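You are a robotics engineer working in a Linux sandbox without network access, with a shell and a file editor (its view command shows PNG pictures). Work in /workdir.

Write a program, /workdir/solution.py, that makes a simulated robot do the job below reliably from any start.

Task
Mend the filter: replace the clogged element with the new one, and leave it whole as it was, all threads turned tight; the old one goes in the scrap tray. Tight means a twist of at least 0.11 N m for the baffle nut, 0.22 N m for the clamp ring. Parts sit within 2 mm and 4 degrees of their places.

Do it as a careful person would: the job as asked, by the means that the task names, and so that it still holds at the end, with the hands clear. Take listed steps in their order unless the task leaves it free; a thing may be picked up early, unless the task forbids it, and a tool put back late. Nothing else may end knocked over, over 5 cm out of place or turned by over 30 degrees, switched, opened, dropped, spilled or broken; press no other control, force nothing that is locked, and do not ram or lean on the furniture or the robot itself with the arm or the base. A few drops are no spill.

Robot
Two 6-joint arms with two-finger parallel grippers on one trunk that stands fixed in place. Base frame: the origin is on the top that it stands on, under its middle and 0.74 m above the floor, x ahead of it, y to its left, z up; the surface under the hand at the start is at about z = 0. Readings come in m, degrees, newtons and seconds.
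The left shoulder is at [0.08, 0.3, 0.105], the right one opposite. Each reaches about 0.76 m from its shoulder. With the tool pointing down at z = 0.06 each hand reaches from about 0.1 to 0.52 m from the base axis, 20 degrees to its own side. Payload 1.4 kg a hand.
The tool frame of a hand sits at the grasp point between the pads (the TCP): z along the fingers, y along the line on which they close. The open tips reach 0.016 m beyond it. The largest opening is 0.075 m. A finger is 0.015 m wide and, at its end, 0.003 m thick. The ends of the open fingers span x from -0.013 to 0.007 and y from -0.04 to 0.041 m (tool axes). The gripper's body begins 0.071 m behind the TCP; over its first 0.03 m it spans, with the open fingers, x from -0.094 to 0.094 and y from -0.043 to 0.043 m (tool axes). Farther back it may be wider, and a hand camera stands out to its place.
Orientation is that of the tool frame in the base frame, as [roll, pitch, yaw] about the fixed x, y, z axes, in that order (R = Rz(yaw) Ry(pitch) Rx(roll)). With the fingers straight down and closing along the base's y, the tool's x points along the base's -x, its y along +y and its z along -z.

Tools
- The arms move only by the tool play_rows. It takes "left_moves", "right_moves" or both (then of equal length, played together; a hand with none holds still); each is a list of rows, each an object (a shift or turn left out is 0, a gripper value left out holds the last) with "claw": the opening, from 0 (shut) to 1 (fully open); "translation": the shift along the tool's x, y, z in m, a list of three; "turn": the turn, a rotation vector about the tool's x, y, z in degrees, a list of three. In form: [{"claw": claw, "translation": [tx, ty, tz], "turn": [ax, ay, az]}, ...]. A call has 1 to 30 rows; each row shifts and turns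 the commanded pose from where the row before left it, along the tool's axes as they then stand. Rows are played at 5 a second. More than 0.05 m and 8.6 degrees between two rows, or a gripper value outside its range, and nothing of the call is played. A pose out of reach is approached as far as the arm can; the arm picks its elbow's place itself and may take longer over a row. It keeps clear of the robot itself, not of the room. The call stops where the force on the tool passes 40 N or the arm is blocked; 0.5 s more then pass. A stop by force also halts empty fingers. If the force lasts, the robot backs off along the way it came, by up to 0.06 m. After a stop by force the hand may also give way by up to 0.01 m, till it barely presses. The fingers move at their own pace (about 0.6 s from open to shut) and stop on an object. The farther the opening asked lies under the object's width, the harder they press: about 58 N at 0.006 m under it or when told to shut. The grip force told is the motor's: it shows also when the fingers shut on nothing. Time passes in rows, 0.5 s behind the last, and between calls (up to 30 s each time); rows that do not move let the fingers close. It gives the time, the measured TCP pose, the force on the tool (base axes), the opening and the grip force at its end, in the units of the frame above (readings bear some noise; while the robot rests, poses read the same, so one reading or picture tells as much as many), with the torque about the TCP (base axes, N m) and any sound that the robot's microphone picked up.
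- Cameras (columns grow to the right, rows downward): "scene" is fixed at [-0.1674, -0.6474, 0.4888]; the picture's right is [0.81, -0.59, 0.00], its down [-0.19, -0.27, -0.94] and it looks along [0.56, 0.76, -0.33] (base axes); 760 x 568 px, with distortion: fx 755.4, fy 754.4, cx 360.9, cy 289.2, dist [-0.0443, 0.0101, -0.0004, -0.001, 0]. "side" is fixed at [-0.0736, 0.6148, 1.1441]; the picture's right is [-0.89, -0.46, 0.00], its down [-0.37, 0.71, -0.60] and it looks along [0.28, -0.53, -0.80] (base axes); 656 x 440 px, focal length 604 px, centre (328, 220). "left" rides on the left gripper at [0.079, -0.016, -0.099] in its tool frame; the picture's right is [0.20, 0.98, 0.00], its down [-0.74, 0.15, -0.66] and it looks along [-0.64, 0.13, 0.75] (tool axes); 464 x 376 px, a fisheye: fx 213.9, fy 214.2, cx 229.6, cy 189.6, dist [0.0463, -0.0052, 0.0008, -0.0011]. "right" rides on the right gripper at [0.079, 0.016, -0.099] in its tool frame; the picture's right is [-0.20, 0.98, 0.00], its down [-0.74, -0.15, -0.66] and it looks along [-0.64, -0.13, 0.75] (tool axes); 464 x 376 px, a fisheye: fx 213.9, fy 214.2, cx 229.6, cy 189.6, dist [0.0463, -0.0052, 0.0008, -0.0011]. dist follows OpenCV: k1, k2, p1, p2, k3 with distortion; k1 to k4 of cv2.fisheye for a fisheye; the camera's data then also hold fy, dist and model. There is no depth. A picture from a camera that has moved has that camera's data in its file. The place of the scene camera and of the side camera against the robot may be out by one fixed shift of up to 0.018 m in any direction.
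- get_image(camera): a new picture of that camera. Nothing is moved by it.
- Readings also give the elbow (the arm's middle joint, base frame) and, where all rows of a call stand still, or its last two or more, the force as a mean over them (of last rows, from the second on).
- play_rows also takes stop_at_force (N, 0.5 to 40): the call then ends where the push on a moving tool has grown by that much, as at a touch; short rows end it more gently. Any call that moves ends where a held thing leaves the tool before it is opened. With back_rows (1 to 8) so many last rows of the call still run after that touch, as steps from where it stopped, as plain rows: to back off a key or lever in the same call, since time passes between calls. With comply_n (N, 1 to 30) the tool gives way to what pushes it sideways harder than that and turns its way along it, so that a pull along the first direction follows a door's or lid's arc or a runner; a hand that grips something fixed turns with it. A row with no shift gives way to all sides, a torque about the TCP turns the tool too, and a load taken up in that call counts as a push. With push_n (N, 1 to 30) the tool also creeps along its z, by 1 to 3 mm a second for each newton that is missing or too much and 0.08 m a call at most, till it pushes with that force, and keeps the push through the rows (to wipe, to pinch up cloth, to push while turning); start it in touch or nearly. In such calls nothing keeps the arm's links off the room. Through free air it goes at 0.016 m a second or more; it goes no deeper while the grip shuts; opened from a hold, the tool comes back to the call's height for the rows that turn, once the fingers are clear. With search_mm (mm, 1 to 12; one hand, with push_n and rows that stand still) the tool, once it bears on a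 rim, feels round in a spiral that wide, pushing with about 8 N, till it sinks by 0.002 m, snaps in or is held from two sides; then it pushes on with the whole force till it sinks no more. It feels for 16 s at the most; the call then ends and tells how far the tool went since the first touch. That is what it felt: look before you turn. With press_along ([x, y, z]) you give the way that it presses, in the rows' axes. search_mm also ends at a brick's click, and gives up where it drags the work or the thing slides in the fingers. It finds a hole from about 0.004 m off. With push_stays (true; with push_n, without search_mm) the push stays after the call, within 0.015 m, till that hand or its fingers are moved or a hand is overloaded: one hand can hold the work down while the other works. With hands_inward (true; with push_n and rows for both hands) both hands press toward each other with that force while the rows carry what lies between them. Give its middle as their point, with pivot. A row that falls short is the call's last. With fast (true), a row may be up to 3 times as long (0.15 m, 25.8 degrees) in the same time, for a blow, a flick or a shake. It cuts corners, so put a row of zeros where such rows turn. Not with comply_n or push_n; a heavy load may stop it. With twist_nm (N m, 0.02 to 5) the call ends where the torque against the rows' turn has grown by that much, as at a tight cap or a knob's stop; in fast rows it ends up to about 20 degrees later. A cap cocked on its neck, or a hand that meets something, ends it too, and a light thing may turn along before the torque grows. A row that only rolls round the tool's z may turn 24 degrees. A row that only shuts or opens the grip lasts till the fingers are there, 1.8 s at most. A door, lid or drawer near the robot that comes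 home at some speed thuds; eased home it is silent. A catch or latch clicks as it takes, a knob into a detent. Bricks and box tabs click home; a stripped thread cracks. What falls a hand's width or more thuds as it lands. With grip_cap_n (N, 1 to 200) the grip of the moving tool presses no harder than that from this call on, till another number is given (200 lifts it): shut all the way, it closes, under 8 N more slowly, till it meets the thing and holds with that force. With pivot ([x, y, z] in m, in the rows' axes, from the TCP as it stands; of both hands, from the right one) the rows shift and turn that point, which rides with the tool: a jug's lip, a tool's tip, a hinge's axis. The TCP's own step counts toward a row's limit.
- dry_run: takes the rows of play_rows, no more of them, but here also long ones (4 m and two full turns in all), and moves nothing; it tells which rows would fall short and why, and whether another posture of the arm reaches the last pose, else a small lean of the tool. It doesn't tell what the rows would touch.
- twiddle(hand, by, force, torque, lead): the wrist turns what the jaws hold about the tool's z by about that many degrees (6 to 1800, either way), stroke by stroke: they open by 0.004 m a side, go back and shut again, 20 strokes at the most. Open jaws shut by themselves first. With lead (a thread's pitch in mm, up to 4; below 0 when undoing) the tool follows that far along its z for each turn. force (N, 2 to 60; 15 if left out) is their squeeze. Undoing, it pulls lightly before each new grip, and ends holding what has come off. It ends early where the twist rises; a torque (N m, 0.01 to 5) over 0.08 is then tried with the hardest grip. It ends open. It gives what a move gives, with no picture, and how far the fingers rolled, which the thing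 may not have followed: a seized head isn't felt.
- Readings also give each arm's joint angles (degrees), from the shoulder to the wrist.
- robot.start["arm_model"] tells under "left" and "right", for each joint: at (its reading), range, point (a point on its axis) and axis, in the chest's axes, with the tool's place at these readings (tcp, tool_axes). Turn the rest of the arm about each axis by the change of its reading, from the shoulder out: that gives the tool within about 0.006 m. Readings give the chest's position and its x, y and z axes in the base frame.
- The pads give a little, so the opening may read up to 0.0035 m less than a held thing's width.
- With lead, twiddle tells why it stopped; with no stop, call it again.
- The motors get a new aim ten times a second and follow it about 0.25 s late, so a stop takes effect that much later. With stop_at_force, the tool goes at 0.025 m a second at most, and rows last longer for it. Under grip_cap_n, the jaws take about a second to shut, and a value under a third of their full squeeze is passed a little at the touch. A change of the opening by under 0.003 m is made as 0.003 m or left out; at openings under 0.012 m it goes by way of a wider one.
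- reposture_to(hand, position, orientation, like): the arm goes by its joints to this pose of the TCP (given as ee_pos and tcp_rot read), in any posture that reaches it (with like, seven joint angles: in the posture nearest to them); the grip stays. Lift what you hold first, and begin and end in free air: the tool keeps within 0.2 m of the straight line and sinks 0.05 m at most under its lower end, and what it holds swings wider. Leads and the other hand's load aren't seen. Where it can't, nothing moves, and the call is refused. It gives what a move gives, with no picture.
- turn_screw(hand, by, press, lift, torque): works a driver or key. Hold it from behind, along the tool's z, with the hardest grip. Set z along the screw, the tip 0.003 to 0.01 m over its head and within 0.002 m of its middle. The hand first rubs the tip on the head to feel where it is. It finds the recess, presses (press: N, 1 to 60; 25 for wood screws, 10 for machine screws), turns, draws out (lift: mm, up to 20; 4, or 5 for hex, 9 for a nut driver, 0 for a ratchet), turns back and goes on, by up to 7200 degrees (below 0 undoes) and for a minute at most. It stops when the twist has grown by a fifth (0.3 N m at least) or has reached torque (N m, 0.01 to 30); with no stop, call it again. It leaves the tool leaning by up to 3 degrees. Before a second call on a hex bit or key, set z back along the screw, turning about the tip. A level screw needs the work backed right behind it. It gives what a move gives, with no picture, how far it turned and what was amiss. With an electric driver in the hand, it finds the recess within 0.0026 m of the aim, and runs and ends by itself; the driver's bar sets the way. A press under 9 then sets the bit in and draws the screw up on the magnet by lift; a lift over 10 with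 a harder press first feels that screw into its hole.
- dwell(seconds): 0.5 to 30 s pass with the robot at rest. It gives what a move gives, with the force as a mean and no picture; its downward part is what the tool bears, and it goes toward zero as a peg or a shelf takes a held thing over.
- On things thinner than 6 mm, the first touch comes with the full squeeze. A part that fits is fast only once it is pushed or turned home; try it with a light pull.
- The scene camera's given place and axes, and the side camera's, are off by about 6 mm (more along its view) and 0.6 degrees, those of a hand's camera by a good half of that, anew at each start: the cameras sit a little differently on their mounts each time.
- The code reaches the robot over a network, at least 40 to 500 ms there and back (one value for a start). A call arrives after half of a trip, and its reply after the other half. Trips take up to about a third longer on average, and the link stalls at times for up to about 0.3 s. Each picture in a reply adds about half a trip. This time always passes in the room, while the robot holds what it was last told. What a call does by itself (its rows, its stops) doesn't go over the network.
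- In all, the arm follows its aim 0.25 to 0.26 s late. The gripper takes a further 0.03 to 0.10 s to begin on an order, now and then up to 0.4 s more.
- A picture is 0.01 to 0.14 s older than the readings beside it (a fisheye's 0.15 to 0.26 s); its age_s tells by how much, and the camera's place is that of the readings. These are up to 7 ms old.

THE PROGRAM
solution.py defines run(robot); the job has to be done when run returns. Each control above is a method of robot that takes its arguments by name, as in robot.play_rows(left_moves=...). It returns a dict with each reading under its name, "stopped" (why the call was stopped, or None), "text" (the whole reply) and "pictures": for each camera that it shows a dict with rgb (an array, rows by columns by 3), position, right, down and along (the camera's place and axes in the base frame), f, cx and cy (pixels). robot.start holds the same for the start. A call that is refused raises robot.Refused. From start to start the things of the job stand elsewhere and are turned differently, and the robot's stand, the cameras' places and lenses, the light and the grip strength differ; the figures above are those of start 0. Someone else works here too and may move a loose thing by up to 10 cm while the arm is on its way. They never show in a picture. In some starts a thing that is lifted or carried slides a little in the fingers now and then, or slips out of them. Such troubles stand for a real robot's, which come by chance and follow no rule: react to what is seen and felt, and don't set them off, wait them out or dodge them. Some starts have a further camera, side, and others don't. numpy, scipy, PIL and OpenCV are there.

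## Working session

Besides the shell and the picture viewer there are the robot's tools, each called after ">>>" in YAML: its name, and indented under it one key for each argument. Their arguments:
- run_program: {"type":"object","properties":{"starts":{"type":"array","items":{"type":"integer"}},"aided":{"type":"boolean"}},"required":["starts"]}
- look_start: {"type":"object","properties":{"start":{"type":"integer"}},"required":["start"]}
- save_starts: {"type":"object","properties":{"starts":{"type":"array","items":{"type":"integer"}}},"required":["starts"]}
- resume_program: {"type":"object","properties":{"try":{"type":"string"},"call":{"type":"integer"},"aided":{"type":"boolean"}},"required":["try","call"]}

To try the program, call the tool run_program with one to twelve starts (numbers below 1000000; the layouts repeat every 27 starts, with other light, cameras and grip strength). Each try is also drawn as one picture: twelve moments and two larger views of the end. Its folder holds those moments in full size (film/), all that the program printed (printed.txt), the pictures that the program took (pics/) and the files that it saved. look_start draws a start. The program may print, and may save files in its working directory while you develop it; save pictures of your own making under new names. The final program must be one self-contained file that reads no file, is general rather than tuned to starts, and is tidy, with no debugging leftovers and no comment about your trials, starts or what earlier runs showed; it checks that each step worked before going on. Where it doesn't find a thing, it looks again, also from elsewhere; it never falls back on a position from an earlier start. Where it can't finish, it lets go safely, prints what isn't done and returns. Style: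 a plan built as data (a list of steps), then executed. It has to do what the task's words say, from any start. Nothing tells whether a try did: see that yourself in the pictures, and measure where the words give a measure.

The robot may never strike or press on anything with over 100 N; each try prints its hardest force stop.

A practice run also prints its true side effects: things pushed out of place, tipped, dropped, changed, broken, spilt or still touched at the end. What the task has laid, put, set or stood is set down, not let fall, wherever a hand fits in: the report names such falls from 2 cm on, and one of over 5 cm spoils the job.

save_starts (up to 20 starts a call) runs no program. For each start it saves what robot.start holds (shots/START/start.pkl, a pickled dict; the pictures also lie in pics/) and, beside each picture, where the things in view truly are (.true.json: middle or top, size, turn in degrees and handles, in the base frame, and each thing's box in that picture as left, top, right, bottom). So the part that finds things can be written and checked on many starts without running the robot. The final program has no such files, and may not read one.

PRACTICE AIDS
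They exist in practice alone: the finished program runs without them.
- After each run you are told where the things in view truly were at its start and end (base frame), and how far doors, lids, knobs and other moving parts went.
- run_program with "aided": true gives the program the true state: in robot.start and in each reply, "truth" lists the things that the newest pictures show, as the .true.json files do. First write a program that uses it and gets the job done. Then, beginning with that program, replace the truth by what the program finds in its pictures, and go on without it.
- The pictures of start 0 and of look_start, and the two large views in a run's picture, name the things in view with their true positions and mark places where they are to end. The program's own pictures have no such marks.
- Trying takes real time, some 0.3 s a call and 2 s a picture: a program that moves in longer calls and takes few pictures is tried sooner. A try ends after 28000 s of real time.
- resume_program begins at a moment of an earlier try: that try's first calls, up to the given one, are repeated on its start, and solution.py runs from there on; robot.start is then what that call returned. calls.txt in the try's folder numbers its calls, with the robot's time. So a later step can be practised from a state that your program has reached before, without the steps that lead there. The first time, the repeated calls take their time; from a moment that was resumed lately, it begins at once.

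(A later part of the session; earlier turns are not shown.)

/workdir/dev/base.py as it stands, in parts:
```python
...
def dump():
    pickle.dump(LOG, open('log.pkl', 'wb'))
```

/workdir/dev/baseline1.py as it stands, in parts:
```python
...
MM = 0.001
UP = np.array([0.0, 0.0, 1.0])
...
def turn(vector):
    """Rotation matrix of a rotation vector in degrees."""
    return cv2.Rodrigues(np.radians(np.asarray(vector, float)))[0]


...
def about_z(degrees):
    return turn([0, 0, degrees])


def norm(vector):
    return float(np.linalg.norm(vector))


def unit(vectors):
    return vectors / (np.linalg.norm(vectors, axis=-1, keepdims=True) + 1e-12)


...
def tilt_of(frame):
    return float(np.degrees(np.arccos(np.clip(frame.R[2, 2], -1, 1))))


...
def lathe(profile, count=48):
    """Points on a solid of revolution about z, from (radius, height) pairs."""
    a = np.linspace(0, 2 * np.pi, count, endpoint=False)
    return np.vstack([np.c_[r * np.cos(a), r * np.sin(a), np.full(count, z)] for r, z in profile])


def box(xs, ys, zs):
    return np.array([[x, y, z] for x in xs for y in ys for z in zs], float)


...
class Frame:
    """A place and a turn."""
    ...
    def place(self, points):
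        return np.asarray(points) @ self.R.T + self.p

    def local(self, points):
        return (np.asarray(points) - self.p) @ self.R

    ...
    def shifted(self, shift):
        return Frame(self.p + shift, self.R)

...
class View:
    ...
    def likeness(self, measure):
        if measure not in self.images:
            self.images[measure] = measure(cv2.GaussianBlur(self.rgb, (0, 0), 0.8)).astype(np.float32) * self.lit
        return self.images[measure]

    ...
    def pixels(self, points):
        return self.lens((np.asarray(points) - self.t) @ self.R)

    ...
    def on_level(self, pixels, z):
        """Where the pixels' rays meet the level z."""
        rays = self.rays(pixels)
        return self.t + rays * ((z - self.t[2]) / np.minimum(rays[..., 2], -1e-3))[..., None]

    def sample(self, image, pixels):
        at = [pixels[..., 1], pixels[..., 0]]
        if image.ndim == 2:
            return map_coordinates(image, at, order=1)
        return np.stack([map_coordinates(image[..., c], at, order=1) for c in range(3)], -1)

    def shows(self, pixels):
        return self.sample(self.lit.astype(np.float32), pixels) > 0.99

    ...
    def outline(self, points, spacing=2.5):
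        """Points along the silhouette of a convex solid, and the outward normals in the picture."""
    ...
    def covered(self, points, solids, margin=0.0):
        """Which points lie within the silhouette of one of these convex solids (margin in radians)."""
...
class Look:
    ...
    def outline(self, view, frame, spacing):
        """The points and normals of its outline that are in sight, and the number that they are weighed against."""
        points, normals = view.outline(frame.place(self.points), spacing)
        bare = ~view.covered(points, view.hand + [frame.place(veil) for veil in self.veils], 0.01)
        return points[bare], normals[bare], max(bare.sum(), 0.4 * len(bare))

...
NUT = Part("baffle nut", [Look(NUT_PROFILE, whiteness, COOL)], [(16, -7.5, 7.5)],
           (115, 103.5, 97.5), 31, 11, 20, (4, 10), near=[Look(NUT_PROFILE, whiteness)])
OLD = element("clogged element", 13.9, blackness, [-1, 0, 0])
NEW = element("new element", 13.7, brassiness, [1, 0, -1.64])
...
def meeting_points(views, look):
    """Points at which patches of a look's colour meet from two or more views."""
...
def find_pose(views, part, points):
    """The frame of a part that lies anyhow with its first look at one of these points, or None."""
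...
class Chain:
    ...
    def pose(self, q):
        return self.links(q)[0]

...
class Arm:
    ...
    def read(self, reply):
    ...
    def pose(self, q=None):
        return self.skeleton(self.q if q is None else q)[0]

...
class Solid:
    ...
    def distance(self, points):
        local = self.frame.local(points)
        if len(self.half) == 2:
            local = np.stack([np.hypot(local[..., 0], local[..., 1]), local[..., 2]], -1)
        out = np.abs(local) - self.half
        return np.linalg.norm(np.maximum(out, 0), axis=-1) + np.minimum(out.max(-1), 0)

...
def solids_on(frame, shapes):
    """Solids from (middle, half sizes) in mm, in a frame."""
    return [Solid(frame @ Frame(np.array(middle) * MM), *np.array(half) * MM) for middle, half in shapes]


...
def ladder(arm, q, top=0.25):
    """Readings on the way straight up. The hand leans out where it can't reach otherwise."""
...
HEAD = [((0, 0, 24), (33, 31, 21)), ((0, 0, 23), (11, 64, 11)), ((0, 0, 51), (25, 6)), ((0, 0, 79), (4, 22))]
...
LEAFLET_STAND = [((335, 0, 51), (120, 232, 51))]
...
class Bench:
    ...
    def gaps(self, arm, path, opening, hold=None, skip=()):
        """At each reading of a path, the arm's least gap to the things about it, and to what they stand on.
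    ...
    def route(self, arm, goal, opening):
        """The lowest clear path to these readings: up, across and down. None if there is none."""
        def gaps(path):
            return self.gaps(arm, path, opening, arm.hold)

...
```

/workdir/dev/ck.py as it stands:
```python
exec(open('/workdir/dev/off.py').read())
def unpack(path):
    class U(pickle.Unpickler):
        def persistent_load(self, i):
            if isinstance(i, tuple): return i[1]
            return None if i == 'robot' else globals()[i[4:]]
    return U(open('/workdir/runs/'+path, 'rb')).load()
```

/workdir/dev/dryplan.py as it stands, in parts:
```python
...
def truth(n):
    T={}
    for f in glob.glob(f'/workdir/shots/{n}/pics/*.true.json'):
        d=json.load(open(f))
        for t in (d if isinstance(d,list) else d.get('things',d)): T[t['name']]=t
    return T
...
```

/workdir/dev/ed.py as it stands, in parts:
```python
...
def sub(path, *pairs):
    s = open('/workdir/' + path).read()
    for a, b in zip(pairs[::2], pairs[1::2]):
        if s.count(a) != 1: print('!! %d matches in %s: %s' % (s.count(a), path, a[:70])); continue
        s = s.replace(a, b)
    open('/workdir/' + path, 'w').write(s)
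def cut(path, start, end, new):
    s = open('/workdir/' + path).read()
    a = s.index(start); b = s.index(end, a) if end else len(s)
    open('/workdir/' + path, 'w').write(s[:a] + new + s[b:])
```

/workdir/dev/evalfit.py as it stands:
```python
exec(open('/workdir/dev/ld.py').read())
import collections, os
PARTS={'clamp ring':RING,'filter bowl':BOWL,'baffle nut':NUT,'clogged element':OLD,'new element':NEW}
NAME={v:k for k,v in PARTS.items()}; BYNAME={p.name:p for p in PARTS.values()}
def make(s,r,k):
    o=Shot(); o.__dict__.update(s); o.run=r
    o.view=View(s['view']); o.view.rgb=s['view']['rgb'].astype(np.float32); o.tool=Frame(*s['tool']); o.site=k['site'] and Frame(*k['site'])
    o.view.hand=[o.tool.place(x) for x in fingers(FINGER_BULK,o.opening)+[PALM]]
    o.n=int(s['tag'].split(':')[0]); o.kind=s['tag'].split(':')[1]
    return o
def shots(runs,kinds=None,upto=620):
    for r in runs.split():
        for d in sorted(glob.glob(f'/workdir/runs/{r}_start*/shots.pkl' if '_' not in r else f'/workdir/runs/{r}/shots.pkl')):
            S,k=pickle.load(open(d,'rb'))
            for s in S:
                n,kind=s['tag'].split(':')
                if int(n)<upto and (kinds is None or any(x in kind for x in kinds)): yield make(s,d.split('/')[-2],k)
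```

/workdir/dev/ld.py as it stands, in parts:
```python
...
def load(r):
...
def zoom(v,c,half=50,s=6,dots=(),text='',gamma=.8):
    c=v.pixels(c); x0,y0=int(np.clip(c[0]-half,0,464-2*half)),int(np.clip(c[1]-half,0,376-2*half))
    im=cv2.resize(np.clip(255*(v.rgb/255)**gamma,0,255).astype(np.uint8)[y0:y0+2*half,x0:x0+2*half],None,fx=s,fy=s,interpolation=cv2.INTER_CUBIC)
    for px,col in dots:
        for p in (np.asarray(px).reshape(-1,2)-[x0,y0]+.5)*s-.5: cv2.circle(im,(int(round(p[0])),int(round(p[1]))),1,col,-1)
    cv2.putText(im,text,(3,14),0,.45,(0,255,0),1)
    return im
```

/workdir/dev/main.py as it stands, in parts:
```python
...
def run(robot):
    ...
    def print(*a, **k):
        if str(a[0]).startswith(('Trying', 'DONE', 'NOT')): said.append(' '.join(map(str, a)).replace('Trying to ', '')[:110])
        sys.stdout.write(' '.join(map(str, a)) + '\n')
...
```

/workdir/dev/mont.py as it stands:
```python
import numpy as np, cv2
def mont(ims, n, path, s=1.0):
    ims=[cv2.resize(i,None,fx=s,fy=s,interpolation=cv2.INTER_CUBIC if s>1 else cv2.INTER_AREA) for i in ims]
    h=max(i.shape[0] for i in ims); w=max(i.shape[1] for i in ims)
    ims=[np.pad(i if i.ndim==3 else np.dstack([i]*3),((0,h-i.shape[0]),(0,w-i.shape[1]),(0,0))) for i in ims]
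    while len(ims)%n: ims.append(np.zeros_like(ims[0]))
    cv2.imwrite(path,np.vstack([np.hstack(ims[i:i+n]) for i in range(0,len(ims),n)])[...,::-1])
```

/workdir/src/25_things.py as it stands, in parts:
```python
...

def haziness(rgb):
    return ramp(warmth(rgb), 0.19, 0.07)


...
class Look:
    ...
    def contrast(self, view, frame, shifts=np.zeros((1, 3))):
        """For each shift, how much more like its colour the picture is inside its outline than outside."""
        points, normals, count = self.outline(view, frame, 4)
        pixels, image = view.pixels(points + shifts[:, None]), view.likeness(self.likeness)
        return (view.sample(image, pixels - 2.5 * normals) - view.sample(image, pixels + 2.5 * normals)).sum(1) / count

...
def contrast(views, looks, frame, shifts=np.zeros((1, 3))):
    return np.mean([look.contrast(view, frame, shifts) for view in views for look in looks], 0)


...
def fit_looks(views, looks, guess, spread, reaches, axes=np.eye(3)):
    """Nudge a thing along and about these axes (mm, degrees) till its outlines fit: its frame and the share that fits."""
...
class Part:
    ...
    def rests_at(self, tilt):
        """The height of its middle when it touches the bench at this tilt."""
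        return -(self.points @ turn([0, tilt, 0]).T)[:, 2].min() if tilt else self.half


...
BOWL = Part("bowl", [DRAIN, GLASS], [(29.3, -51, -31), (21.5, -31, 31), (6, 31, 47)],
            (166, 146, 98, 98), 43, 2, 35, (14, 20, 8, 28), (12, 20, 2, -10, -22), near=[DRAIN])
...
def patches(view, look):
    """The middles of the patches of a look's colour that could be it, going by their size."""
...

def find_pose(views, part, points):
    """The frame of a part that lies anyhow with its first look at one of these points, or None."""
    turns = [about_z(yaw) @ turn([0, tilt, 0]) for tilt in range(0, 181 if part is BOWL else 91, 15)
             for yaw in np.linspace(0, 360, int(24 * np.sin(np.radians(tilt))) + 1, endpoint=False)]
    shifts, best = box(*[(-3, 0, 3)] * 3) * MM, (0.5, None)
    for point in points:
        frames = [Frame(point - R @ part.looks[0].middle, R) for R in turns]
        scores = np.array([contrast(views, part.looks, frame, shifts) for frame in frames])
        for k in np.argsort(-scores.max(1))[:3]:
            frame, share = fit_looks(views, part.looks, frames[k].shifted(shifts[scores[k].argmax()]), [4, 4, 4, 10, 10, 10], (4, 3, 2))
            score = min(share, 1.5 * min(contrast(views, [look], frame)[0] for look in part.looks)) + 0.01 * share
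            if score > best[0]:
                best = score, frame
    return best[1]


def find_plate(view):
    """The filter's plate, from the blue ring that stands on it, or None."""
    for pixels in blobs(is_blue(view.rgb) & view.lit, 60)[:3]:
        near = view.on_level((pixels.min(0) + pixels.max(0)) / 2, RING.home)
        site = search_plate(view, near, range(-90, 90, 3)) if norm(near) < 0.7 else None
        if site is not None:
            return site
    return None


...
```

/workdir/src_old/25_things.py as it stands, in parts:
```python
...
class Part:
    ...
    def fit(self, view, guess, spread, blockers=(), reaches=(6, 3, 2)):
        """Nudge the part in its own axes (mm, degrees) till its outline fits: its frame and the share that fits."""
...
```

View /workdir/runs/030_start100/film.png

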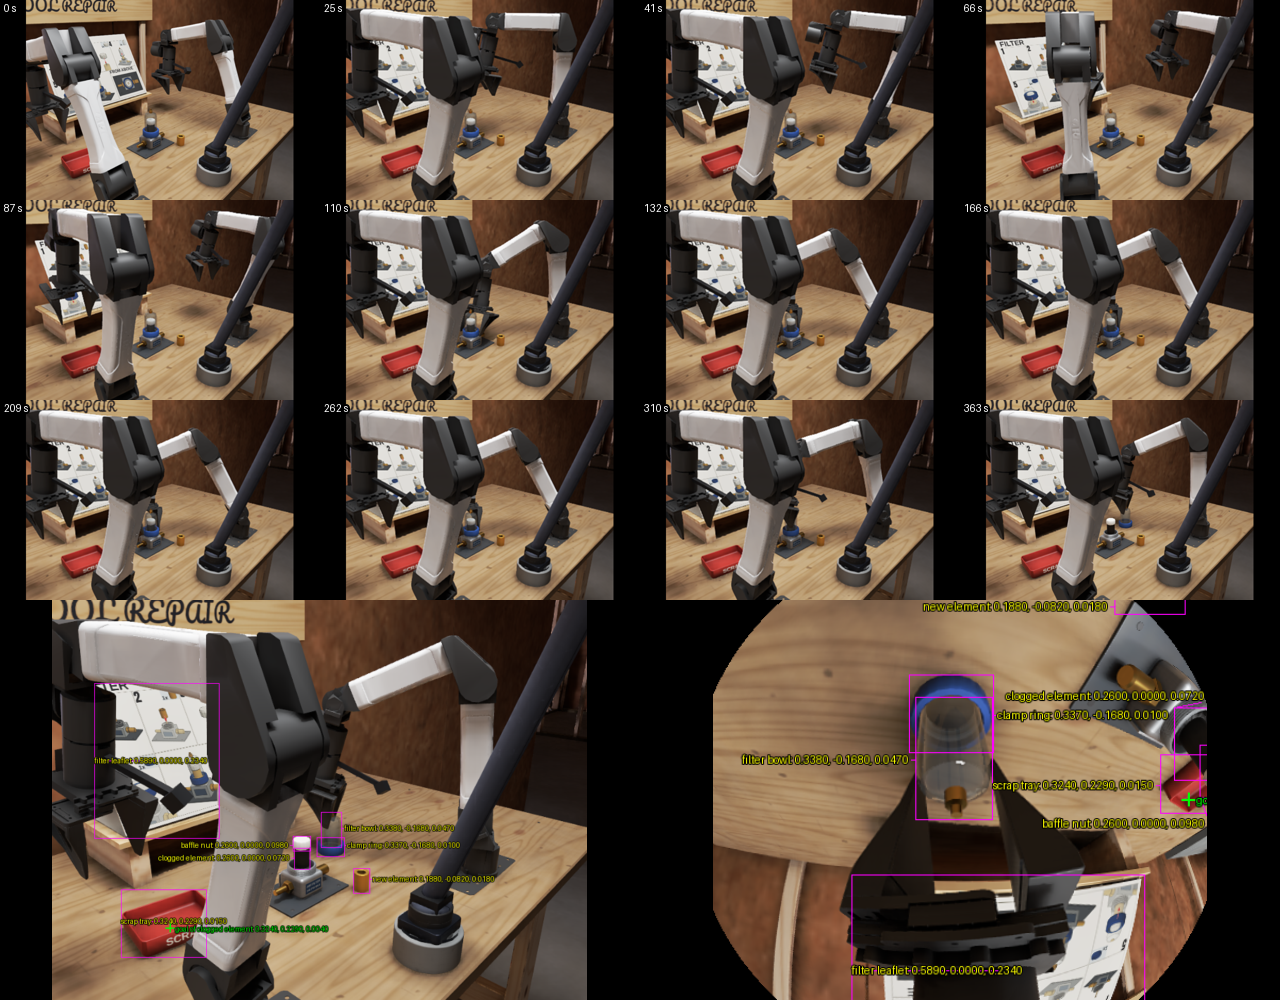

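```bash
cd /workdir; cat dev/off.py dev/ld.py; ls runs/028_start22/ | tr '\n' ' '; cat > /tmp/a.py <<'E'
exec(open('/workdir/dev/ck.py').read())
import glob
f=sorted(glob.glob('/workdir/runs/028_start22/ck_trouble*'))[-1]
n,(job,step)=unpack(f.split('runs/')[1]); b=job.bench; arm=job.arms[0]
np.set_printoptions(linewidth=200,precision=1,suppress=True)
print(n,arm.q,arm.pose().p*1e3,arm.opening,b.site.p*1e3,{p.name:f.p*1e3 for p,f in b.places.items()})
L=ladder(arm,arm.q); print(len(L),[round(arm.pose(q).p[2]*1e3) for q in L]); print(np.array(b.gaps(arm,L,arm.opening))*1e3)
r=b.route(arm,arm.resting,arm.opening); print(r is None)
if r: print(np.array(r)[::3])
E
python3 /tmp/a.py
```

```text
import pickle,glob,numpy as np
G={'__name__':'sol'}
exec(''.join(open(f).read() for f in sorted(glob.glob('/workdir/src/*.py'))),globals())
np.set_printoptions(linewidth=200, precision=2, suppress=True)
class R:
    def __init__(s,n): s.start=pickle.load(open(f'/workdir/shots/{n}/start.pkl','rb'))
exec(open('/workdir/dev/off.py').read())
import sys; sys.path.insert(0,'/workdir/dev')
from mont import mont
class Shot: pass
def load(r):
    S,k=pickle.load(open(f'/workdir/runs/{r}/shots.pkl','rb'))
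    out=[]
    for s in S:
        o=Shot(); o.__dict__.update(s); o.run=r
        o.view=View(s['view']); o.view.rgb=s['view']['rgb'].astype(np.float32); o.tool=Frame(*s['tool']); o.site=k['site'] and Frame(*k['site'])
        o.blockers=o.view.hand=[o.tool.place(x) for x in fingers(FINGER_BULK,o.opening)+[PALM]]
        out.append(o)
    return out
def loadall(p): return [s for d in sorted(glob.glob(f'/workdir/runs/{p}_start*/shots.pkl')) for s in load(d.split('/')[-2])]
def zoom(v,c,half=50,s=6,dots=(),text='',gamma=.8):
    c=v.pixels(c); x0,y0=int(np.clip(c[0]-half,0,464-2*half)),int(np.clip(c[1]-half,0,376-2*half))
    im=cv2.resize(np.clip(255*(v.rgb/255)**gamma,0,255).astype(np.uint8)[y0:y0+2*half,x0:x0+2*half],None,fx=s,fy=s,interpolation=cv2.INTER_CUBIC)
    for px,col in dots:
        for p in (np.asarray(px).reshape(-1,2)-[x0,y0]+.5)*s-.5: cv2.circle(im,(int(round(p[0])),int(round(p[1]))),1,col,-1)
    cv2.putText(im,text,(3,14),0,.45,(0,255,0),1)
    return im
calls.txt ck_0.pkl ck_1.pkl ck_2.pkl ck_3.pkl ck_4.pkl ck_5.pkl ck_6.pkl ck_trouble251.pkl ck_trouble331.pkl ck_trouble369.pkl ck_trouble371.pkl ck_trouble373.pkl ck_trouble376.pkl film film.png log.txt pics printed.txt shots.pkl solution.py 376 [  79.1   53.5   41.3   75.   136.1 -110.4] [285.3 154.7 140. ] 0.0479 [251.3   8.    0. ] {'new element': array([ 199.6, -147.3,   18.4]), 'bowl': array([115.5,  22.9,  47.8]), 'baffle nut': array([372.2, 138. ,   6.9])}
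11 [140, 152, 164, 176, 188, 200, 212, 224, 236, 248, 260]
[[ -7.3 -12.7 -17.6 -18.9 -20.9 -19.  -19.4 -17.1 -14.7 -15.1 -12.7]
 [108.  120.  132.  142.1 154.1 160.7 172.5 179.1 185.8 197.7 204.5]]
True
```

```bash
cd /workdir; cat > /tmp/b.py <<'E'
exec(open('/workdir/dev/evalfit.py').read())
T=[]
for s in shots('028_start6 028_start12 028_start22 028_start1 028_start4 028_start19 028_start9 028_start2',upto=2000):
    t=s.truth.get('baffle nut')
    if t is None or t[1]<20 or t[0][2]>.03 or norm(t[0]-s.view.t)>.3: continue
    c=s.view.pixels(t[0])
    if not(30<c[0]<434 and 30<c[1]<346): continue
    T.append((s.run,s.n,t[1],zoom(s.view,c,30,3,None,f'{s.run[9:]}:{s.n} t{t[1]}')))
print([(a[9:],b,c) for a,b,c,_ in T])
T=[x[3] for x in T][::max(1,len(T)//21)][:21]
while len(T)%7: T.append(T[0]*0)
cv2.imwrite('/workdir/v/m.png',np.vstack([np.hstack(T[i:i+7]) for i in range(0,len(T),7)]))
E
grep -n "def zoom" -A10 dev/*.py | head -14; python3 /tmp/b.py
```

```text
dev/ld.py:15:def zoom(v,c,half=50,s=6,dots=(),text='',gamma=.8):
dev/ld.py-16-    c=v.pixels(c); x0,y0=int(np.clip(c[0]-half,0,464-2*half)),int(np.clip(c[1]-half,0,376-2*half))
dev/ld.py-17-    im=cv2.resize(np.clip(255*(v.rgb/255)**gamma,0,255).astype(np.uint8)[y0:y0+2*half,x0:x0+2*half],None,fx=s,fy=s,interpolation=cv2.INTER_CUBIC)
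dev/ld.py-18-    for px,col in dots:
dev/ld.py-19-        for p in (np.asarray(px).reshape(-1,2)-[x0,y0]+.5)*s-.5: cv2.circle(im,(int(round(p[0])),int(round(p[1]))),1,col,-1)
dev/ld.py-20-    cv2.putText(im,text,(3,14),0,.45,(0,255,0),1)
dev/ld.py-21-    return imTraceback (most recent call last):
  File "/tmp/b.py", line 8, in <module>
    T.append((s.run,s.n,t[1],zoom(s.view,c,30,3,None,f'{s.run[9:]}:{s.n} t{t[1]}')))
                             ~~~~^^^^^^^^^^^^^^^^^^^^^^^^^^^^^^^^^^^^^^^^^^^^^^^^^
  File "<string>", line 16, in zoom
  File "<string>", line 152, in pixels
ValueError: operands could not be broadcast together with shapes (2,) (3,) 
```

```bash
cd /workdir; sed -i 's/zoom(s.view,c,30,3,None,/zoom(s.view,t[0],30,3,(),/; s/cv2.imwrite(\(.*\),np.vstack(\(.*\)))$/cv2.imwrite(\1,np.vstack(\2)[...,::-1])/' /tmp/b.py; python3 /tmp/b.py | cut -c1-600
```

```text
[('6', 249, 125), ('6', 253, 125), ('6', 257, 125), ('6', 263, 125), ('6', 267, 125), ('6', 284, 180), ('6', 289, 180), ('6', 293, 180), ('6', 402, 180), ('6', 412, 180), ('6', 426, 180), ('6', 430, 180), ('6', 473, 180), ('6', 479, 180), ('6', 483, 180), ('6', 487, 180), ('6', 493, 180), ('6', 496, 180), ('12', 258, 180), ('12', 262, 180), ('12', 267, 180), ('4', 414, 20)]
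```

View /workdir/v/m.png

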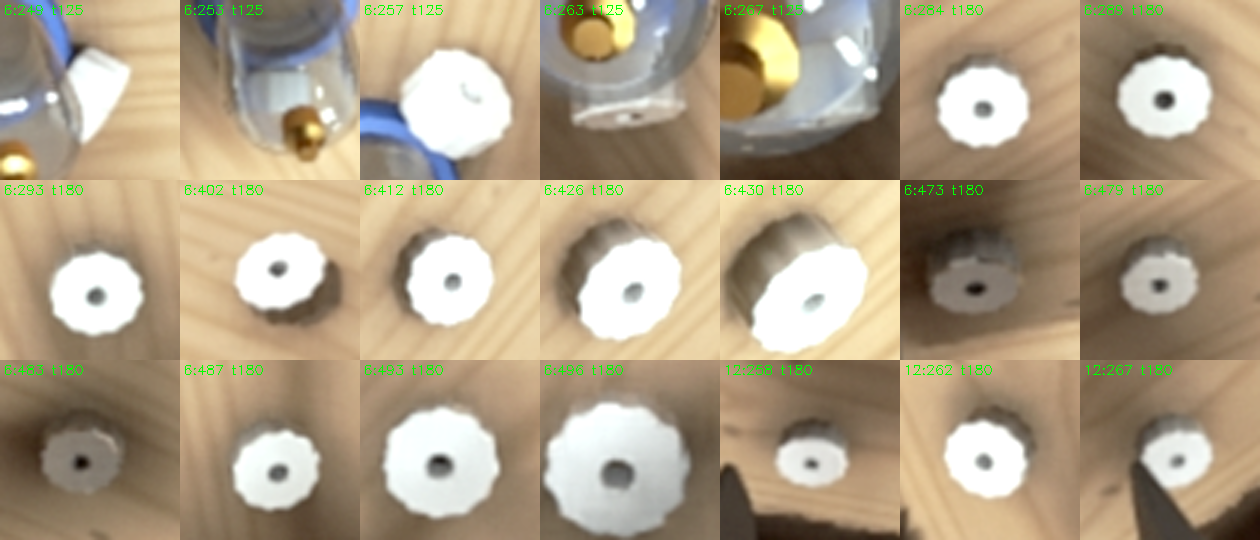

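```bash
cd /workdir
cat > dev/mkex.py <<'E'
# collects groups of examine shots into one small pickle per run: dev/ex/RUN.pkl
exec(open('/workdir/dev/evalfit.py').read())
os.makedirs('/workdir/dev/ex',exist_ok=True)
for d in sorted(sum((glob.glob(f'/workdir/runs/{r}_start*/shots.pkl') for r in sys.argv[1:]),[])):
    S,k=pickle.load(open(d,'rb')); groups=[]; last=-9
    for i,s in enumerate(S):
        if 'examine' in s['tag'].split(':')[1].split('<')[0] and s.get('truth'):
            if i!=last+1 or len(groups[-1])>=3: groups.append([])
            groups[-1].append(s); last=i
    if groups: pickle.dump((groups,k),open('/workdir/dev/ex/'+d.split('/')[-2]+'.pkl','wb')); print(d.split('/')[-2],len(groups),end='; ')
E
python3 dev/mkex.py 023 024 025 026 027 028; du -sh dev/ex
cat > dev/evex.py <<'E'
exec(open('/workdir/dev/evalfit.py').read())
import time
def cases(pattern='*',only=None):
    for f in sorted(glob.glob(f'/workdir/dev/ex/{pattern}.pkl')):
        G,k=pickle.load(open(f,'rb')); run=f.split('/')[-1][:-4]
        for g in G:
            g=[make(s,run,k) for s in g]
            if len(g)<2: continue
            mid=np.mean([s.tool.p for s in g],0)
            for name,part in PARTS.items():
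                t=next((s.truth[name] for s in g if s.truth.get(name)),None)
                if t is None or (only and part not in only) or norm((t[0]-mid)[:2])>.14 or norm((t[0]-g[0].site.p)[:2])<.01: continue
                yield run,g,part,t
if __name__=='__main__' and len(sys.argv)>1:
    tally=collections.Counter()
    for run,g,part,t in cases(sys.argv[1],[globals()[x] for x in sys.argv[2:]]):
        views=[s.view for s in g]; t0=time.time()
        solids=solids_on(g[0].site,HEAD[:2]+LEAFLET_STAND)
        mid=np.mean([s.tool.p for s in g],0)*[1,1,0]
        points=[p for p in meeting_points(views,part.looks[0]) if min(s.distance(p) for s in solids)>2*MM]
        points.sort(key=lambda p:norm(p-mid)); f=find_pose(views,part,points[:4])
        tt=min(t[1],180-t[1]) if part in(OLD,NEW) else t[1]; ft=f and tilt_of(f); ft=f and (min(ft,180-ft) if part in(OLD,NEW) else ft)
        ok=f is not None and norm(f.p-t[0])<.009 and abs(ft-tt)<14
        tally[part.name,'ok' if ok else 'none' if f is None else 'wrong']+=1
        if not ok: print(run,g[0].n,part.name,(t[0]*1e3).round(),t[1],'pts',len(points),[round(norm(p-t[0])*1e3) for p in points[:4]],'->',f and ((f.p-t[0])*1e3).round(),f and round(ft),'%.1fs'%(time.time()-t0))
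    print(sorted(tally.items()))
E
python3 dev/evex.py '*' OLD NEW NUT | cut -c1-150 | tail -50
```

```text
026_start11 17; 026_start16 11; 026_start18 12; 027_start15 11; 028_start1 5; 028_start12 1; 028_start19 8; 028_start2 4; 028_start22 3; 028_start4 7; 028_start6 6; 028_start9 21; 149M	dev/ex
026_start11 521 clogged element [333. 218.  22.] 0 pts 0 [] -> None None 0.0s
026_start11 689 clogged element [333. 218.  22.] 0 pts 0 [] -> None None 0.0s
026_start16 516 clogged element [236. 336.  22.] 0 pts 0 [] -> None None 0.0s
027_start15 273 baffle nut [123.  31.   8.] 0 pts 7 [87, 123, 15, 152] -> None None 1.6s
027_start15 290 baffle nut [123.  31.   8.] 0 pts 4 [122, 4, 209, 259] -> None None 1.5s
027_start15 440 baffle nut [123.  31.   8.] 0 pts 2 [6, 169] -> [-3. -1.  7.] 30 0.6s
027_start15 454 baffle nut [123.  31.   8.] 0 pts 2 [122, 4] -> None None 0.8s
027_start15 617 baffle nut [123.  31.   8.] 0 pts 0 [] -> None None 0.0s
028_start1 433 baffle nut [350. 227.   8.] 0 pts 8 [1, 118, 112, 129] -> [-1.  1.  0.] 49 1.7s
028_start12 258 baffle nut [ 444. -158.    8.] 180 pts 1 [5] -> [1. 0. 5.] 26 0.5s
028_start19 283 baffle nut [ 304. -117.    8.] 0 pts 11 [4, 102, 164, 172] -> [-0.  0.  4.] 33 1.8s
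028_start19 283 new element [ 181. -114.   18.] 0 pts 1 [203] -> None None 0.5s
028_start19 304 baffle nut [ 304. -117.    8.] 0 pts 6 [4, 91, 95, 112] -> [-1.  1.  4.] 34 1.7s
028_start19 304 new element [ 181. -114.   18.] 0 pts 5 [204, 216, 198, 280] -> None None 1.8s
028_start19 342 baffle nut [ 318. -313.    8.] 0 pts 7 [4, 98, 109, 126] -> [-1. -2.  5.] 44 1.8s
028_start19 537 baffle nut [ 333. -309.    8.] 0 pts 11 [3, 102, 144, 153] -> [-1. -2.  5.] 36 1.7s
028_start19 575 baffle nut [100. -14.   8.] 0 pts 4 [6, 102, 101, 160] -> [-3.  1.  3.] 20 1.6s
028_start2 277 baffle nut [ 305. -112.    8.] 0 pts 5 [4, 97, 96, 109] -> [-1.  1.  4.] 34 1.7s
028_start2 373 baffle nut [ 319. -291.    8.] 0 pts 1 [8] -> None None 0.4s
028_start2 407 baffle nut [ 319. -291.    8.] 0 pts 1 [6] -> None None 0.4s
028_start22 258 baffle nut [297.  75.  12.] 0 pts 6 [152, 172, 171, 162] -> None None 1.6s
028_start22 280 baffle nut [297.  75.  12.] 0 pts 5 [79, 3, 193, 210] -> [1. 3. 6.] 33 1.6s
028_start4 254 baffle nut [312. 236.   8.] 0 pts 6 [3, 222, 183, 189] -> None None 1.6s
028_start4 272 baffle nut [312. 236.   8.] 0 pts 9 [1, 124, 127, 156] -> [-0.  1.  7.] 37 1.7s
028_start4 326 baffle nut [300. 192.   8.] 0 pts 2 [13, 125] -> None None 0.9s
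028_start4 343 baffle nut [300. 192.   8.] 0 pts 9 [3, 80, 136, 172] -> [-0.  1.  3.] 16 1.8s
028_start4 395 baffle nut [288. 216.   8.] 0 pts 2 [6, 147] -> None None 0.9s
028_start4 435 baffle nut [291. 216.   8.] 0 pts 12 [89, 3, 110, 130] -> [-1.  1.  2.] 31 1.7s
028_start6 249 baffle nut [ 310. -245.   17.] 125 pts 4 [3, 21, 10, 72] -> [ 2. -2.  2.] 54 1.6s
028_start6 284 baffle nut [ 293. -419.    8.] 180 pts 2 [8, 132] -> [ 0. -4.  9.] 30 0.9s
028_start6 412 baffle nut [ 293. -419.    8.] 180 pts 9 [18, 176, 177, 182] -> None None 1.7s
028_start6 479 baffle nut [ 353. -434.    8.] 180 pts 4 [7, 135, 171, 179] -> [-0. -5.  6.] 27 1.7s
028_start9 303 clogged element [237. 147.  18.] 0 pts 3 [37, 34, 54] -> None None 1.2s
028_start9 464 clogged element [237. 147.  18.] 0 pts 6 [34, 38, 45, 51] -> None None 1.6s
028_start9 656 clogged element [237. 147.  18.] 0 pts 7 [34, 38, 45, 52] -> None None 1.5s
[(('baffle nut', 'none'), 11), (('baffle nut', 'ok'), 4), (('baffle nut', 'wrong'), 16), (('clogged element', 'none'), 6), (('clogged element', 'ok'),
```

```bash
cd /workdir; cat > /tmp/b.py <<'E'
import sys; sys.argv=sys.argv[:1]
exec(open('/workdir/dev/evex.py').read())
want={('028_start9',303,OLD),('026_start11',521,OLD),('028_start19',283,NEW),('028_start22',258,NUT),('028_start2',373,NUT),('027_start15',290,NUT)}
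T=[]
for run,g,part,t in cases('02[678]*'):
    if (run,g[0].n,part) in want:
        T+=[zoom(s.view,t[0],52,2,[(s.view.pixels(t[0]),(255,0,255))],f'{run[9:]}:{s.n}') for s in g]
        while len(T)%3: T.append(T[0]*0)
while len(T)%6: T.append(T[0]*0)
cv2.imwrite('/workdir/v/m.png',np.vstack([np.hstack(T[i:i+6]) for i in range(0,len(T),6)])[...,::-1])
E
python3 /tmp/b.py
```

```text
(no output)
```

View /workdir/v/m.png

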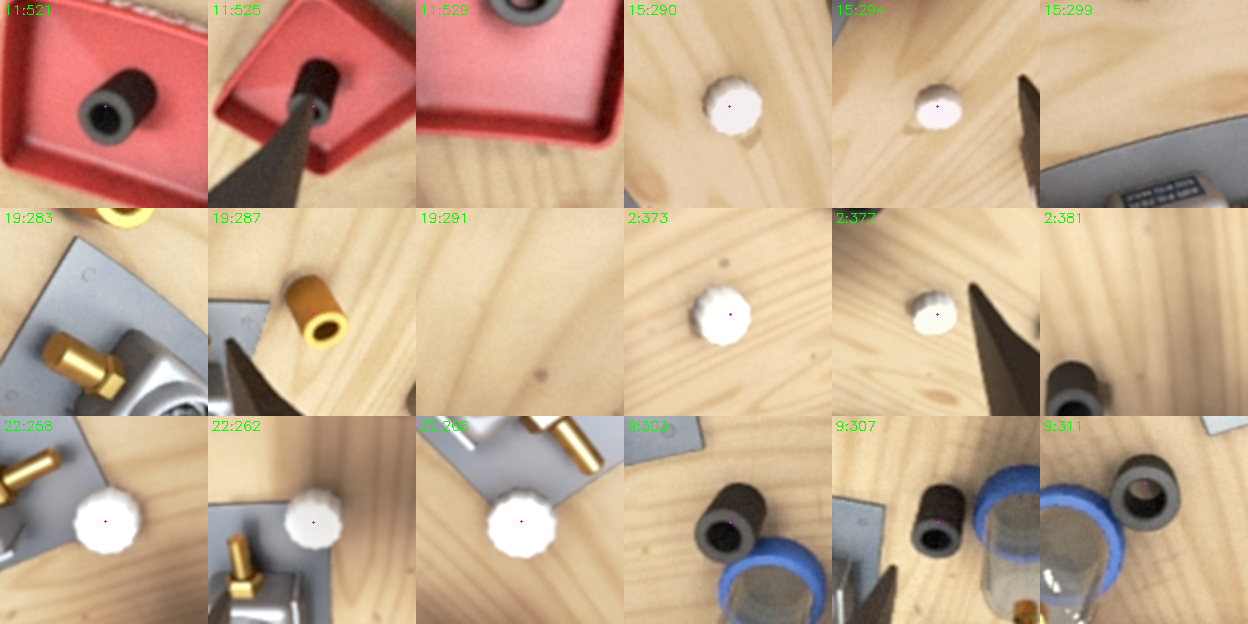

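```bash
cd /workdir; cp -r src dev/src_029; cat dev/ed.py; cat > /tmp/e.py <<'E'
exec(open('/workdir/dev/ed.py').read())
cut('src/25_things.py','def find_pose(','def find_plate(','''def in_sight(views, point):
    return [view for view in views if view.shows(view.pixels(point[None]))[0] and not view.covered(point[None], view.hand)[0]]


def turns_at(tilts):
    return [about_z(yaw) @ turn([0, tilt, 0]) for tilt in tilts
            for yaw in np.linspace(0, 360, int(24 * np.sin(np.radians(tilt))) + 1, endpoint=False)]


def match(views, part, frames, shifts, spread):
    """The best fit of a part that starts from one of these frames and shifts: its frame and its merit."""
    scores, best = np.array([contrast(views, part.looks, frame, shifts) for frame in frames]), (None, 0.0)
    for k in np.argsort(-scores.max(1))[:3]:
        if scores[k].max() > 0.2:
            frame, share = fit_looks(views, part.looks, frames[k].shifted(shifts[scores[k].argmax()]), spread, (4, 3, 2))
            merit = min(share, 0.25 + min(contrast(views, [look], frame)[0] for look in part.looks)) + 0.05 * share
            best = max(best, (frame, merit), key=lambda fit: fit[1])
    return best


def resting_fits(views, part, allowed):
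    """Fits of a part that rests level, at each patch of its colour."""
    look, points, shifts = part.looks[0], [], box(*[np.arange(-12, 13, 3)] * 2, [0]) * MM
    for view in views:
        for pixel in patches(view, look):
            point = view.on_level(pixel, 0.017)
            if allowed(point) and all(norm(point - before) > 0.008 for before in points):
                points.append(point)
                frames = [Frame(point - R @ look.middle, R) for R in turns_at((0, 90))]
                frames = [Frame([*frame.p[:2], part.rests_at(tilt_of(frame)) + 1 * MM], frame.R) for frame in frames]
                yield match(in_sight(views, point), part, frames, shifts, (4, 4, 2, 0, 0, 10))


def leaning_fits(views, part, allowed):
    """Fits of a part that lies anyhow, at each point where patches of its colour meet."""
    look, shifts = part.looks[0], box(*[(-3, 0, 3)] * 3) * MM
    for point in filter(allowed, meeting_points(views, look)):
        frames = [Frame(point - R @ look.middle, R) for R in turns_at(range(0, 181 if part is BOWL else 91, 15))]
        yield match(in_sight(views, point) or views, part, frames, shifts, (4, 4, 4, 10, 10, 10))


def find_pose(views, part, allowed):
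    """The frame of a part that lies at an allowed point, or None. A pose in which it rests level is preferred."""
    fits = [(frame, merit + 0.2) for frame, merit in resting_fits(views, part, allowed) if merit > 0.55]
    fits += [fit for fit in leaning_fits(views, part, allowed) if fit[1] > 0.55]
    frame = max(fits, key=lambda fit: fit[1])[0] if fits else None
    return right_way_round(in_sight(views, frame.p), frame) if frame and part is NUT else frame


def hole_depth(view, face):
    """How much darker the middle of one of the nut's faces is than the rest of it."""
    shade = view.likeness(brightness)
    middle, rest = (view.sample(shade, view.pixels(face.place(lathe([(r, 0) for r in radii], 16) * MM)))
                    for radii in ((0, 1.5, 3, 4.5), (7, 9)))
    return 1 - middle.min() / max(np.percentile(rest, 25), 1)


def right_way_round(views, frame):
    """The nut's frame, turned so that the face with the hole is its underside."""
    votes = 0.0
    for view in views:
        facing = unit(view.t - frame.p) @ frame.R[:, 2]
        if abs(facing) > 0.35:
            depth = hole_depth(view, frame @ Frame(np.sign(facing) * NUT.half * UP))
            votes += facing * np.clip(0.09 - depth, -0.2, 0.05)
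    return frame if votes >= 0 else frame @ Frame([0, 0, 0], turn([180, 0, 0]))


''')
sub('src/25_things.py','def haziness(','''def brightness(rgb):
    return rgb.mean(-1)


def haziness(''')
E
python3 /tmp/e.py
cat > dev/evex.py <<'E'
exec(open('/workdir/dev/evalfit.py').read())
import time
def cases(pattern='*',only=None,far=False):
    for f in sorted(glob.glob(f'/workdir/dev/ex/{pattern}.pkl')):
        G,k=pickle.load(open(f,'rb')); run=f.split('/')[-1][:-4]
        for g in G:
            g=[make(s,run,k) for s in g]
            if len(g)<2: continue
            mid=np.mean([s.tool.p for s in g],0)
            for name,part in PARTS.items():
                t=next((s.truth[name] for s in g if s.truth.get(name)),None)
                if only and part not in only: continue
                there=t is not None and norm((t[0]-mid)[:2])<.14 and norm((t[0]-g[0].site.p)[:2])>.01
                if there or far: yield run,g,part,t,there
def allowed_for(g,part):
    mid=np.mean([s.tool.p for s in g],0)*[1,1,0]
    solids=solids_on(g[0].site,HEAD+LEAFLET_STAND)
    return lambda p: norm((p-mid)[:2])<.2 and min(s.distance(p) for s in solids)>2*MM
if __name__=='__main__' and len(sys.argv)>1:
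    tally=collections.Counter(); T0=time.time()
    for run,g,part,t,there in cases(sys.argv[1],[globals()[x] for x in sys.argv[2:]],True):
        views=[s.view for s in g]; t0=time.time()
        f=find_pose(views,part,allowed_for(g,part))
        if not there:
            bad=f is not None and (t is None or norm(f.p-t[0])>.02)
            tally[part.name,'false' if bad else 'quiet']+=1
            if bad: print(run,g[0].n,part.name,'FALSE',(f.p*1e3).round(),round(tilt_of(f)),'site',(g[0].site.local(f.p)*1e3).round())
            continue
        tt=min(t[1],180-t[1]) if part in(OLD,NEW) else t[1]; ft=f and tilt_of(f); ft=f and (min(ft,180-ft) if part in(OLD,NEW) else ft)
        ok=f is not None and norm(f.p-t[0])<.009 and abs(ft-tt)<14
        tally[part.name,'ok' if ok else 'none' if f is None else 'wrong']+=1
        if not ok: print(run,g[0].n,part.name,(t[0]*1e3).round(),t[1],'->',f and ((f.p-t[0])*1e3).round(),f and round(ft),'%.1fs'%(time.time()-t0))
    print(' '.join(f'{a[:3]}:{b}={n}' for (a,b),n in sorted(tally.items())),'%.0fs'%(time.time()-T0))
E
(python3 dev/evex.py '*' NUT > /tmp/o1 &  python3 dev/evex.py '*' OLD NEW > /tmp/o2; wait); cat /tmp/o1 /tmp/o2 | cut -c1-150 | tail -50
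```

```text
import sys
def sub(path, *pairs):
    s = open('/workdir/' + path).read()
    for a, b in zip(pairs[::2], pairs[1::2]):
        if s.count(a) != 1: print('!! %d matches in %s: %s' % (s.count(a), path, a[:70])); continue
        s = s.replace(a, b)
    open('/workdir/' + path, 'w').write(s)
def cut(path, start, end, new):
    s = open('/workdir/' + path).read()
    a = s.index(start); b = s.index(end, a) if end else len(s)
    open('/workdir/' + path, 'w').write(s[:a] + new + s[b:])
026_start11 484 baffle nut FALSE [273.  18.  16.] 90 site [28. 68. 16.]
026_start18 504 baffle nut FALSE [ 279. -186.   16.] 90 site [ 42. -69.  16.]
026_start18 644 baffle nut FALSE [ 280. -186.   17.] 90 site [ 44. -69.  17.]
027_start15 273 baffle nut [123.  31.   8.] 0 -> [-2.  0.  4.] 90 2.7s
027_start15 440 baffle nut [123.  31.   8.] 0 -> [-4.  2.  3.] 90 1.1s
027_start15 617 baffle nut [123.  31.   8.] 0 -> [-3.  1.  6.] 90 0.2s
028_start12 258 baffle nut [ 444. -158.    8.] 180 -> [1. 0. 5.] 26 1.0s
028_start2 373 baffle nut [ 319. -291.    8.] 0 -> [-5. -7.  4.] 90 0.4s
028_start2 407 baffle nut [ 319. -291.    8.] 0 -> [-3. -6.  3.] 90 0.4s
028_start22 258 baffle nut [297.  75.  12.] 0 -> None None 1.5s
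028_start4 326 baffle nut [300. 192.   8.] 0 -> [-1.  8.  3.] 180 0.9s
028_start4 435 baffle nut [291. 216.   8.] 0 -> [-1.  1.  2.] 31 4.4s
028_start4 497 baffle nut FALSE [277. 195.   9.] 0 site [ -2. 126.   9.]
028_start6 284 baffle nut [ 293. -419.    8.] 180 -> [ 0. -4.  9.] 150 1.1s
028_start6 412 baffle nut [ 293. -419.    8.] 180 -> [-2. -4.  5.] 90 2.6s
028_start6 479 baffle nut [ 353. -434.    8.] 180 -> [-0. -5.  6.] 153 1.6s
028_start9 344 baffle nut FALSE [ 279. -434.   17.] 90 site [ 157. -493.   17.]
028_start9 625 baffle nut FALSE [105.   0.  18.] 90 site [-40. -68.  18.]
028_start9 847 baffle nut FALSE [106.   0.  18.] 90 site [-39. -68.  18.]
028_start9 1037 baffle nut FALSE [-76.   1.  17.] 90 site [-220.  -77.   17.]
baf:false=8 baf:none=1 baf:ok=19 baf:quiet=66 baf:wrong=11 142s
026_start11 521 clogged element [333. 218.  22.] 0 -> [-4.  9.  5.] 0 0.2s
026_start11 689 clogged element [333. 218.  22.] 0 -> [-2.  8.  4.] 0 0.2s
026_start16 516 clogged element [236. 336.  22.] 0 -> [-3.  8. -4.] 0 0.1s
026_start16 657 clogged element FALSE [236.  71.   5.] 40 site [-10.  18.   5.]
026_start18 446 new element FALSE [210.  48.  20.] 90 site [-38. 161.  20.]
027_start15 501 new element FALSE [355. 727.  14.] 90 site [ 99. 716.  14.]
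028_start1 366 clogged element FALSE [282. 103.   6.] 68 site [16. -9.  6.]
028_start19 283 new element [ 181. -114.   18.] 0 -> [-2. -1.  1.] 90 0.5s
028_start22 258 clogged element FALSE [132.  38.  23.] 0 site [-121.   24.   23.]
028_start4 272 clogged element FALSE [155. 106.  20.] 0 site [-119.   30.   20.]
028_start4 497 clogged element FALSE [335. 327.  20.] 0 site [ 49. 261.  20.]
028_start4 497 new element FALSE [271.  69.  72.] 1 site [-1.  0. 72.]
028_start9 303 clogged element [237. 147.  18.] 0 -> None None 2.0s
028_start9 464 clogged element [237. 147.  18.] 0 -> None None 2.7s
028_start9 656 clogged element [237. 147.  18.] 0 -> None None 3.0s
028_start9 892 new element FALSE [ 357. -662.    8.] 90 site [ 247. -717.    8.]
clo:false=5 clo:none=3 clo:ok=14 clo:quiet=80 clo:wrong=3 new:false=4 new:ok=16 new:quiet=84 new:wrong=1 155s
```

```bash
cd /workdir; cat > dev/seeex.py <<'E'
import sys; A=sys.argv[1:]; sys.argv=sys.argv[:1]
exec(open('/workdir/dev/evex.py').read())
T=[]
for a in A:
    r,n,name=a.split(':'); r=r.replace('_','_start')
    for run,g,part,t,there in cases(r,[globals()[name]],True):
        if g[0].n!=int(n): continue
        f=find_pose([s.view for s in g],part,allowed_for(g,part))
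        c=t[0] if there else f.p
        for s in g:
            if not in_sight([s.view],c): continue
            dots=[(s.view.pixels(l.outline(s.view,f,5)[0]),(255,0,255)) for l in part.looks] if f else []
            T.append(zoom(s.view,c,35 if part is not BOWL else 70,3 if part is not BOWL else 1.5,dots,f'{run[9:]}:{s.n} '+(f't{tilt_of(f):.0f}' if f else '')))
while len(T)%6: T.append(T[0]*0)
cv2.imwrite('/workdir/v/m.png',np.vstack([np.hstack(T[i:i+6]) for i in range(0,len(T),6)])[...,::-1])
E
python3 dev/seeex.py 027_15:273:NUT 028_12:258:NUT 028_2:373:NUT 028_4:435:NUT 028_6:284:NUT 028_6:412:NUT 026_18:504:NUT 028_9:344:NUT 028_22:258:OLD 028_4:497:OLD 026_18:446:NEW
```

```text
(no output)
```

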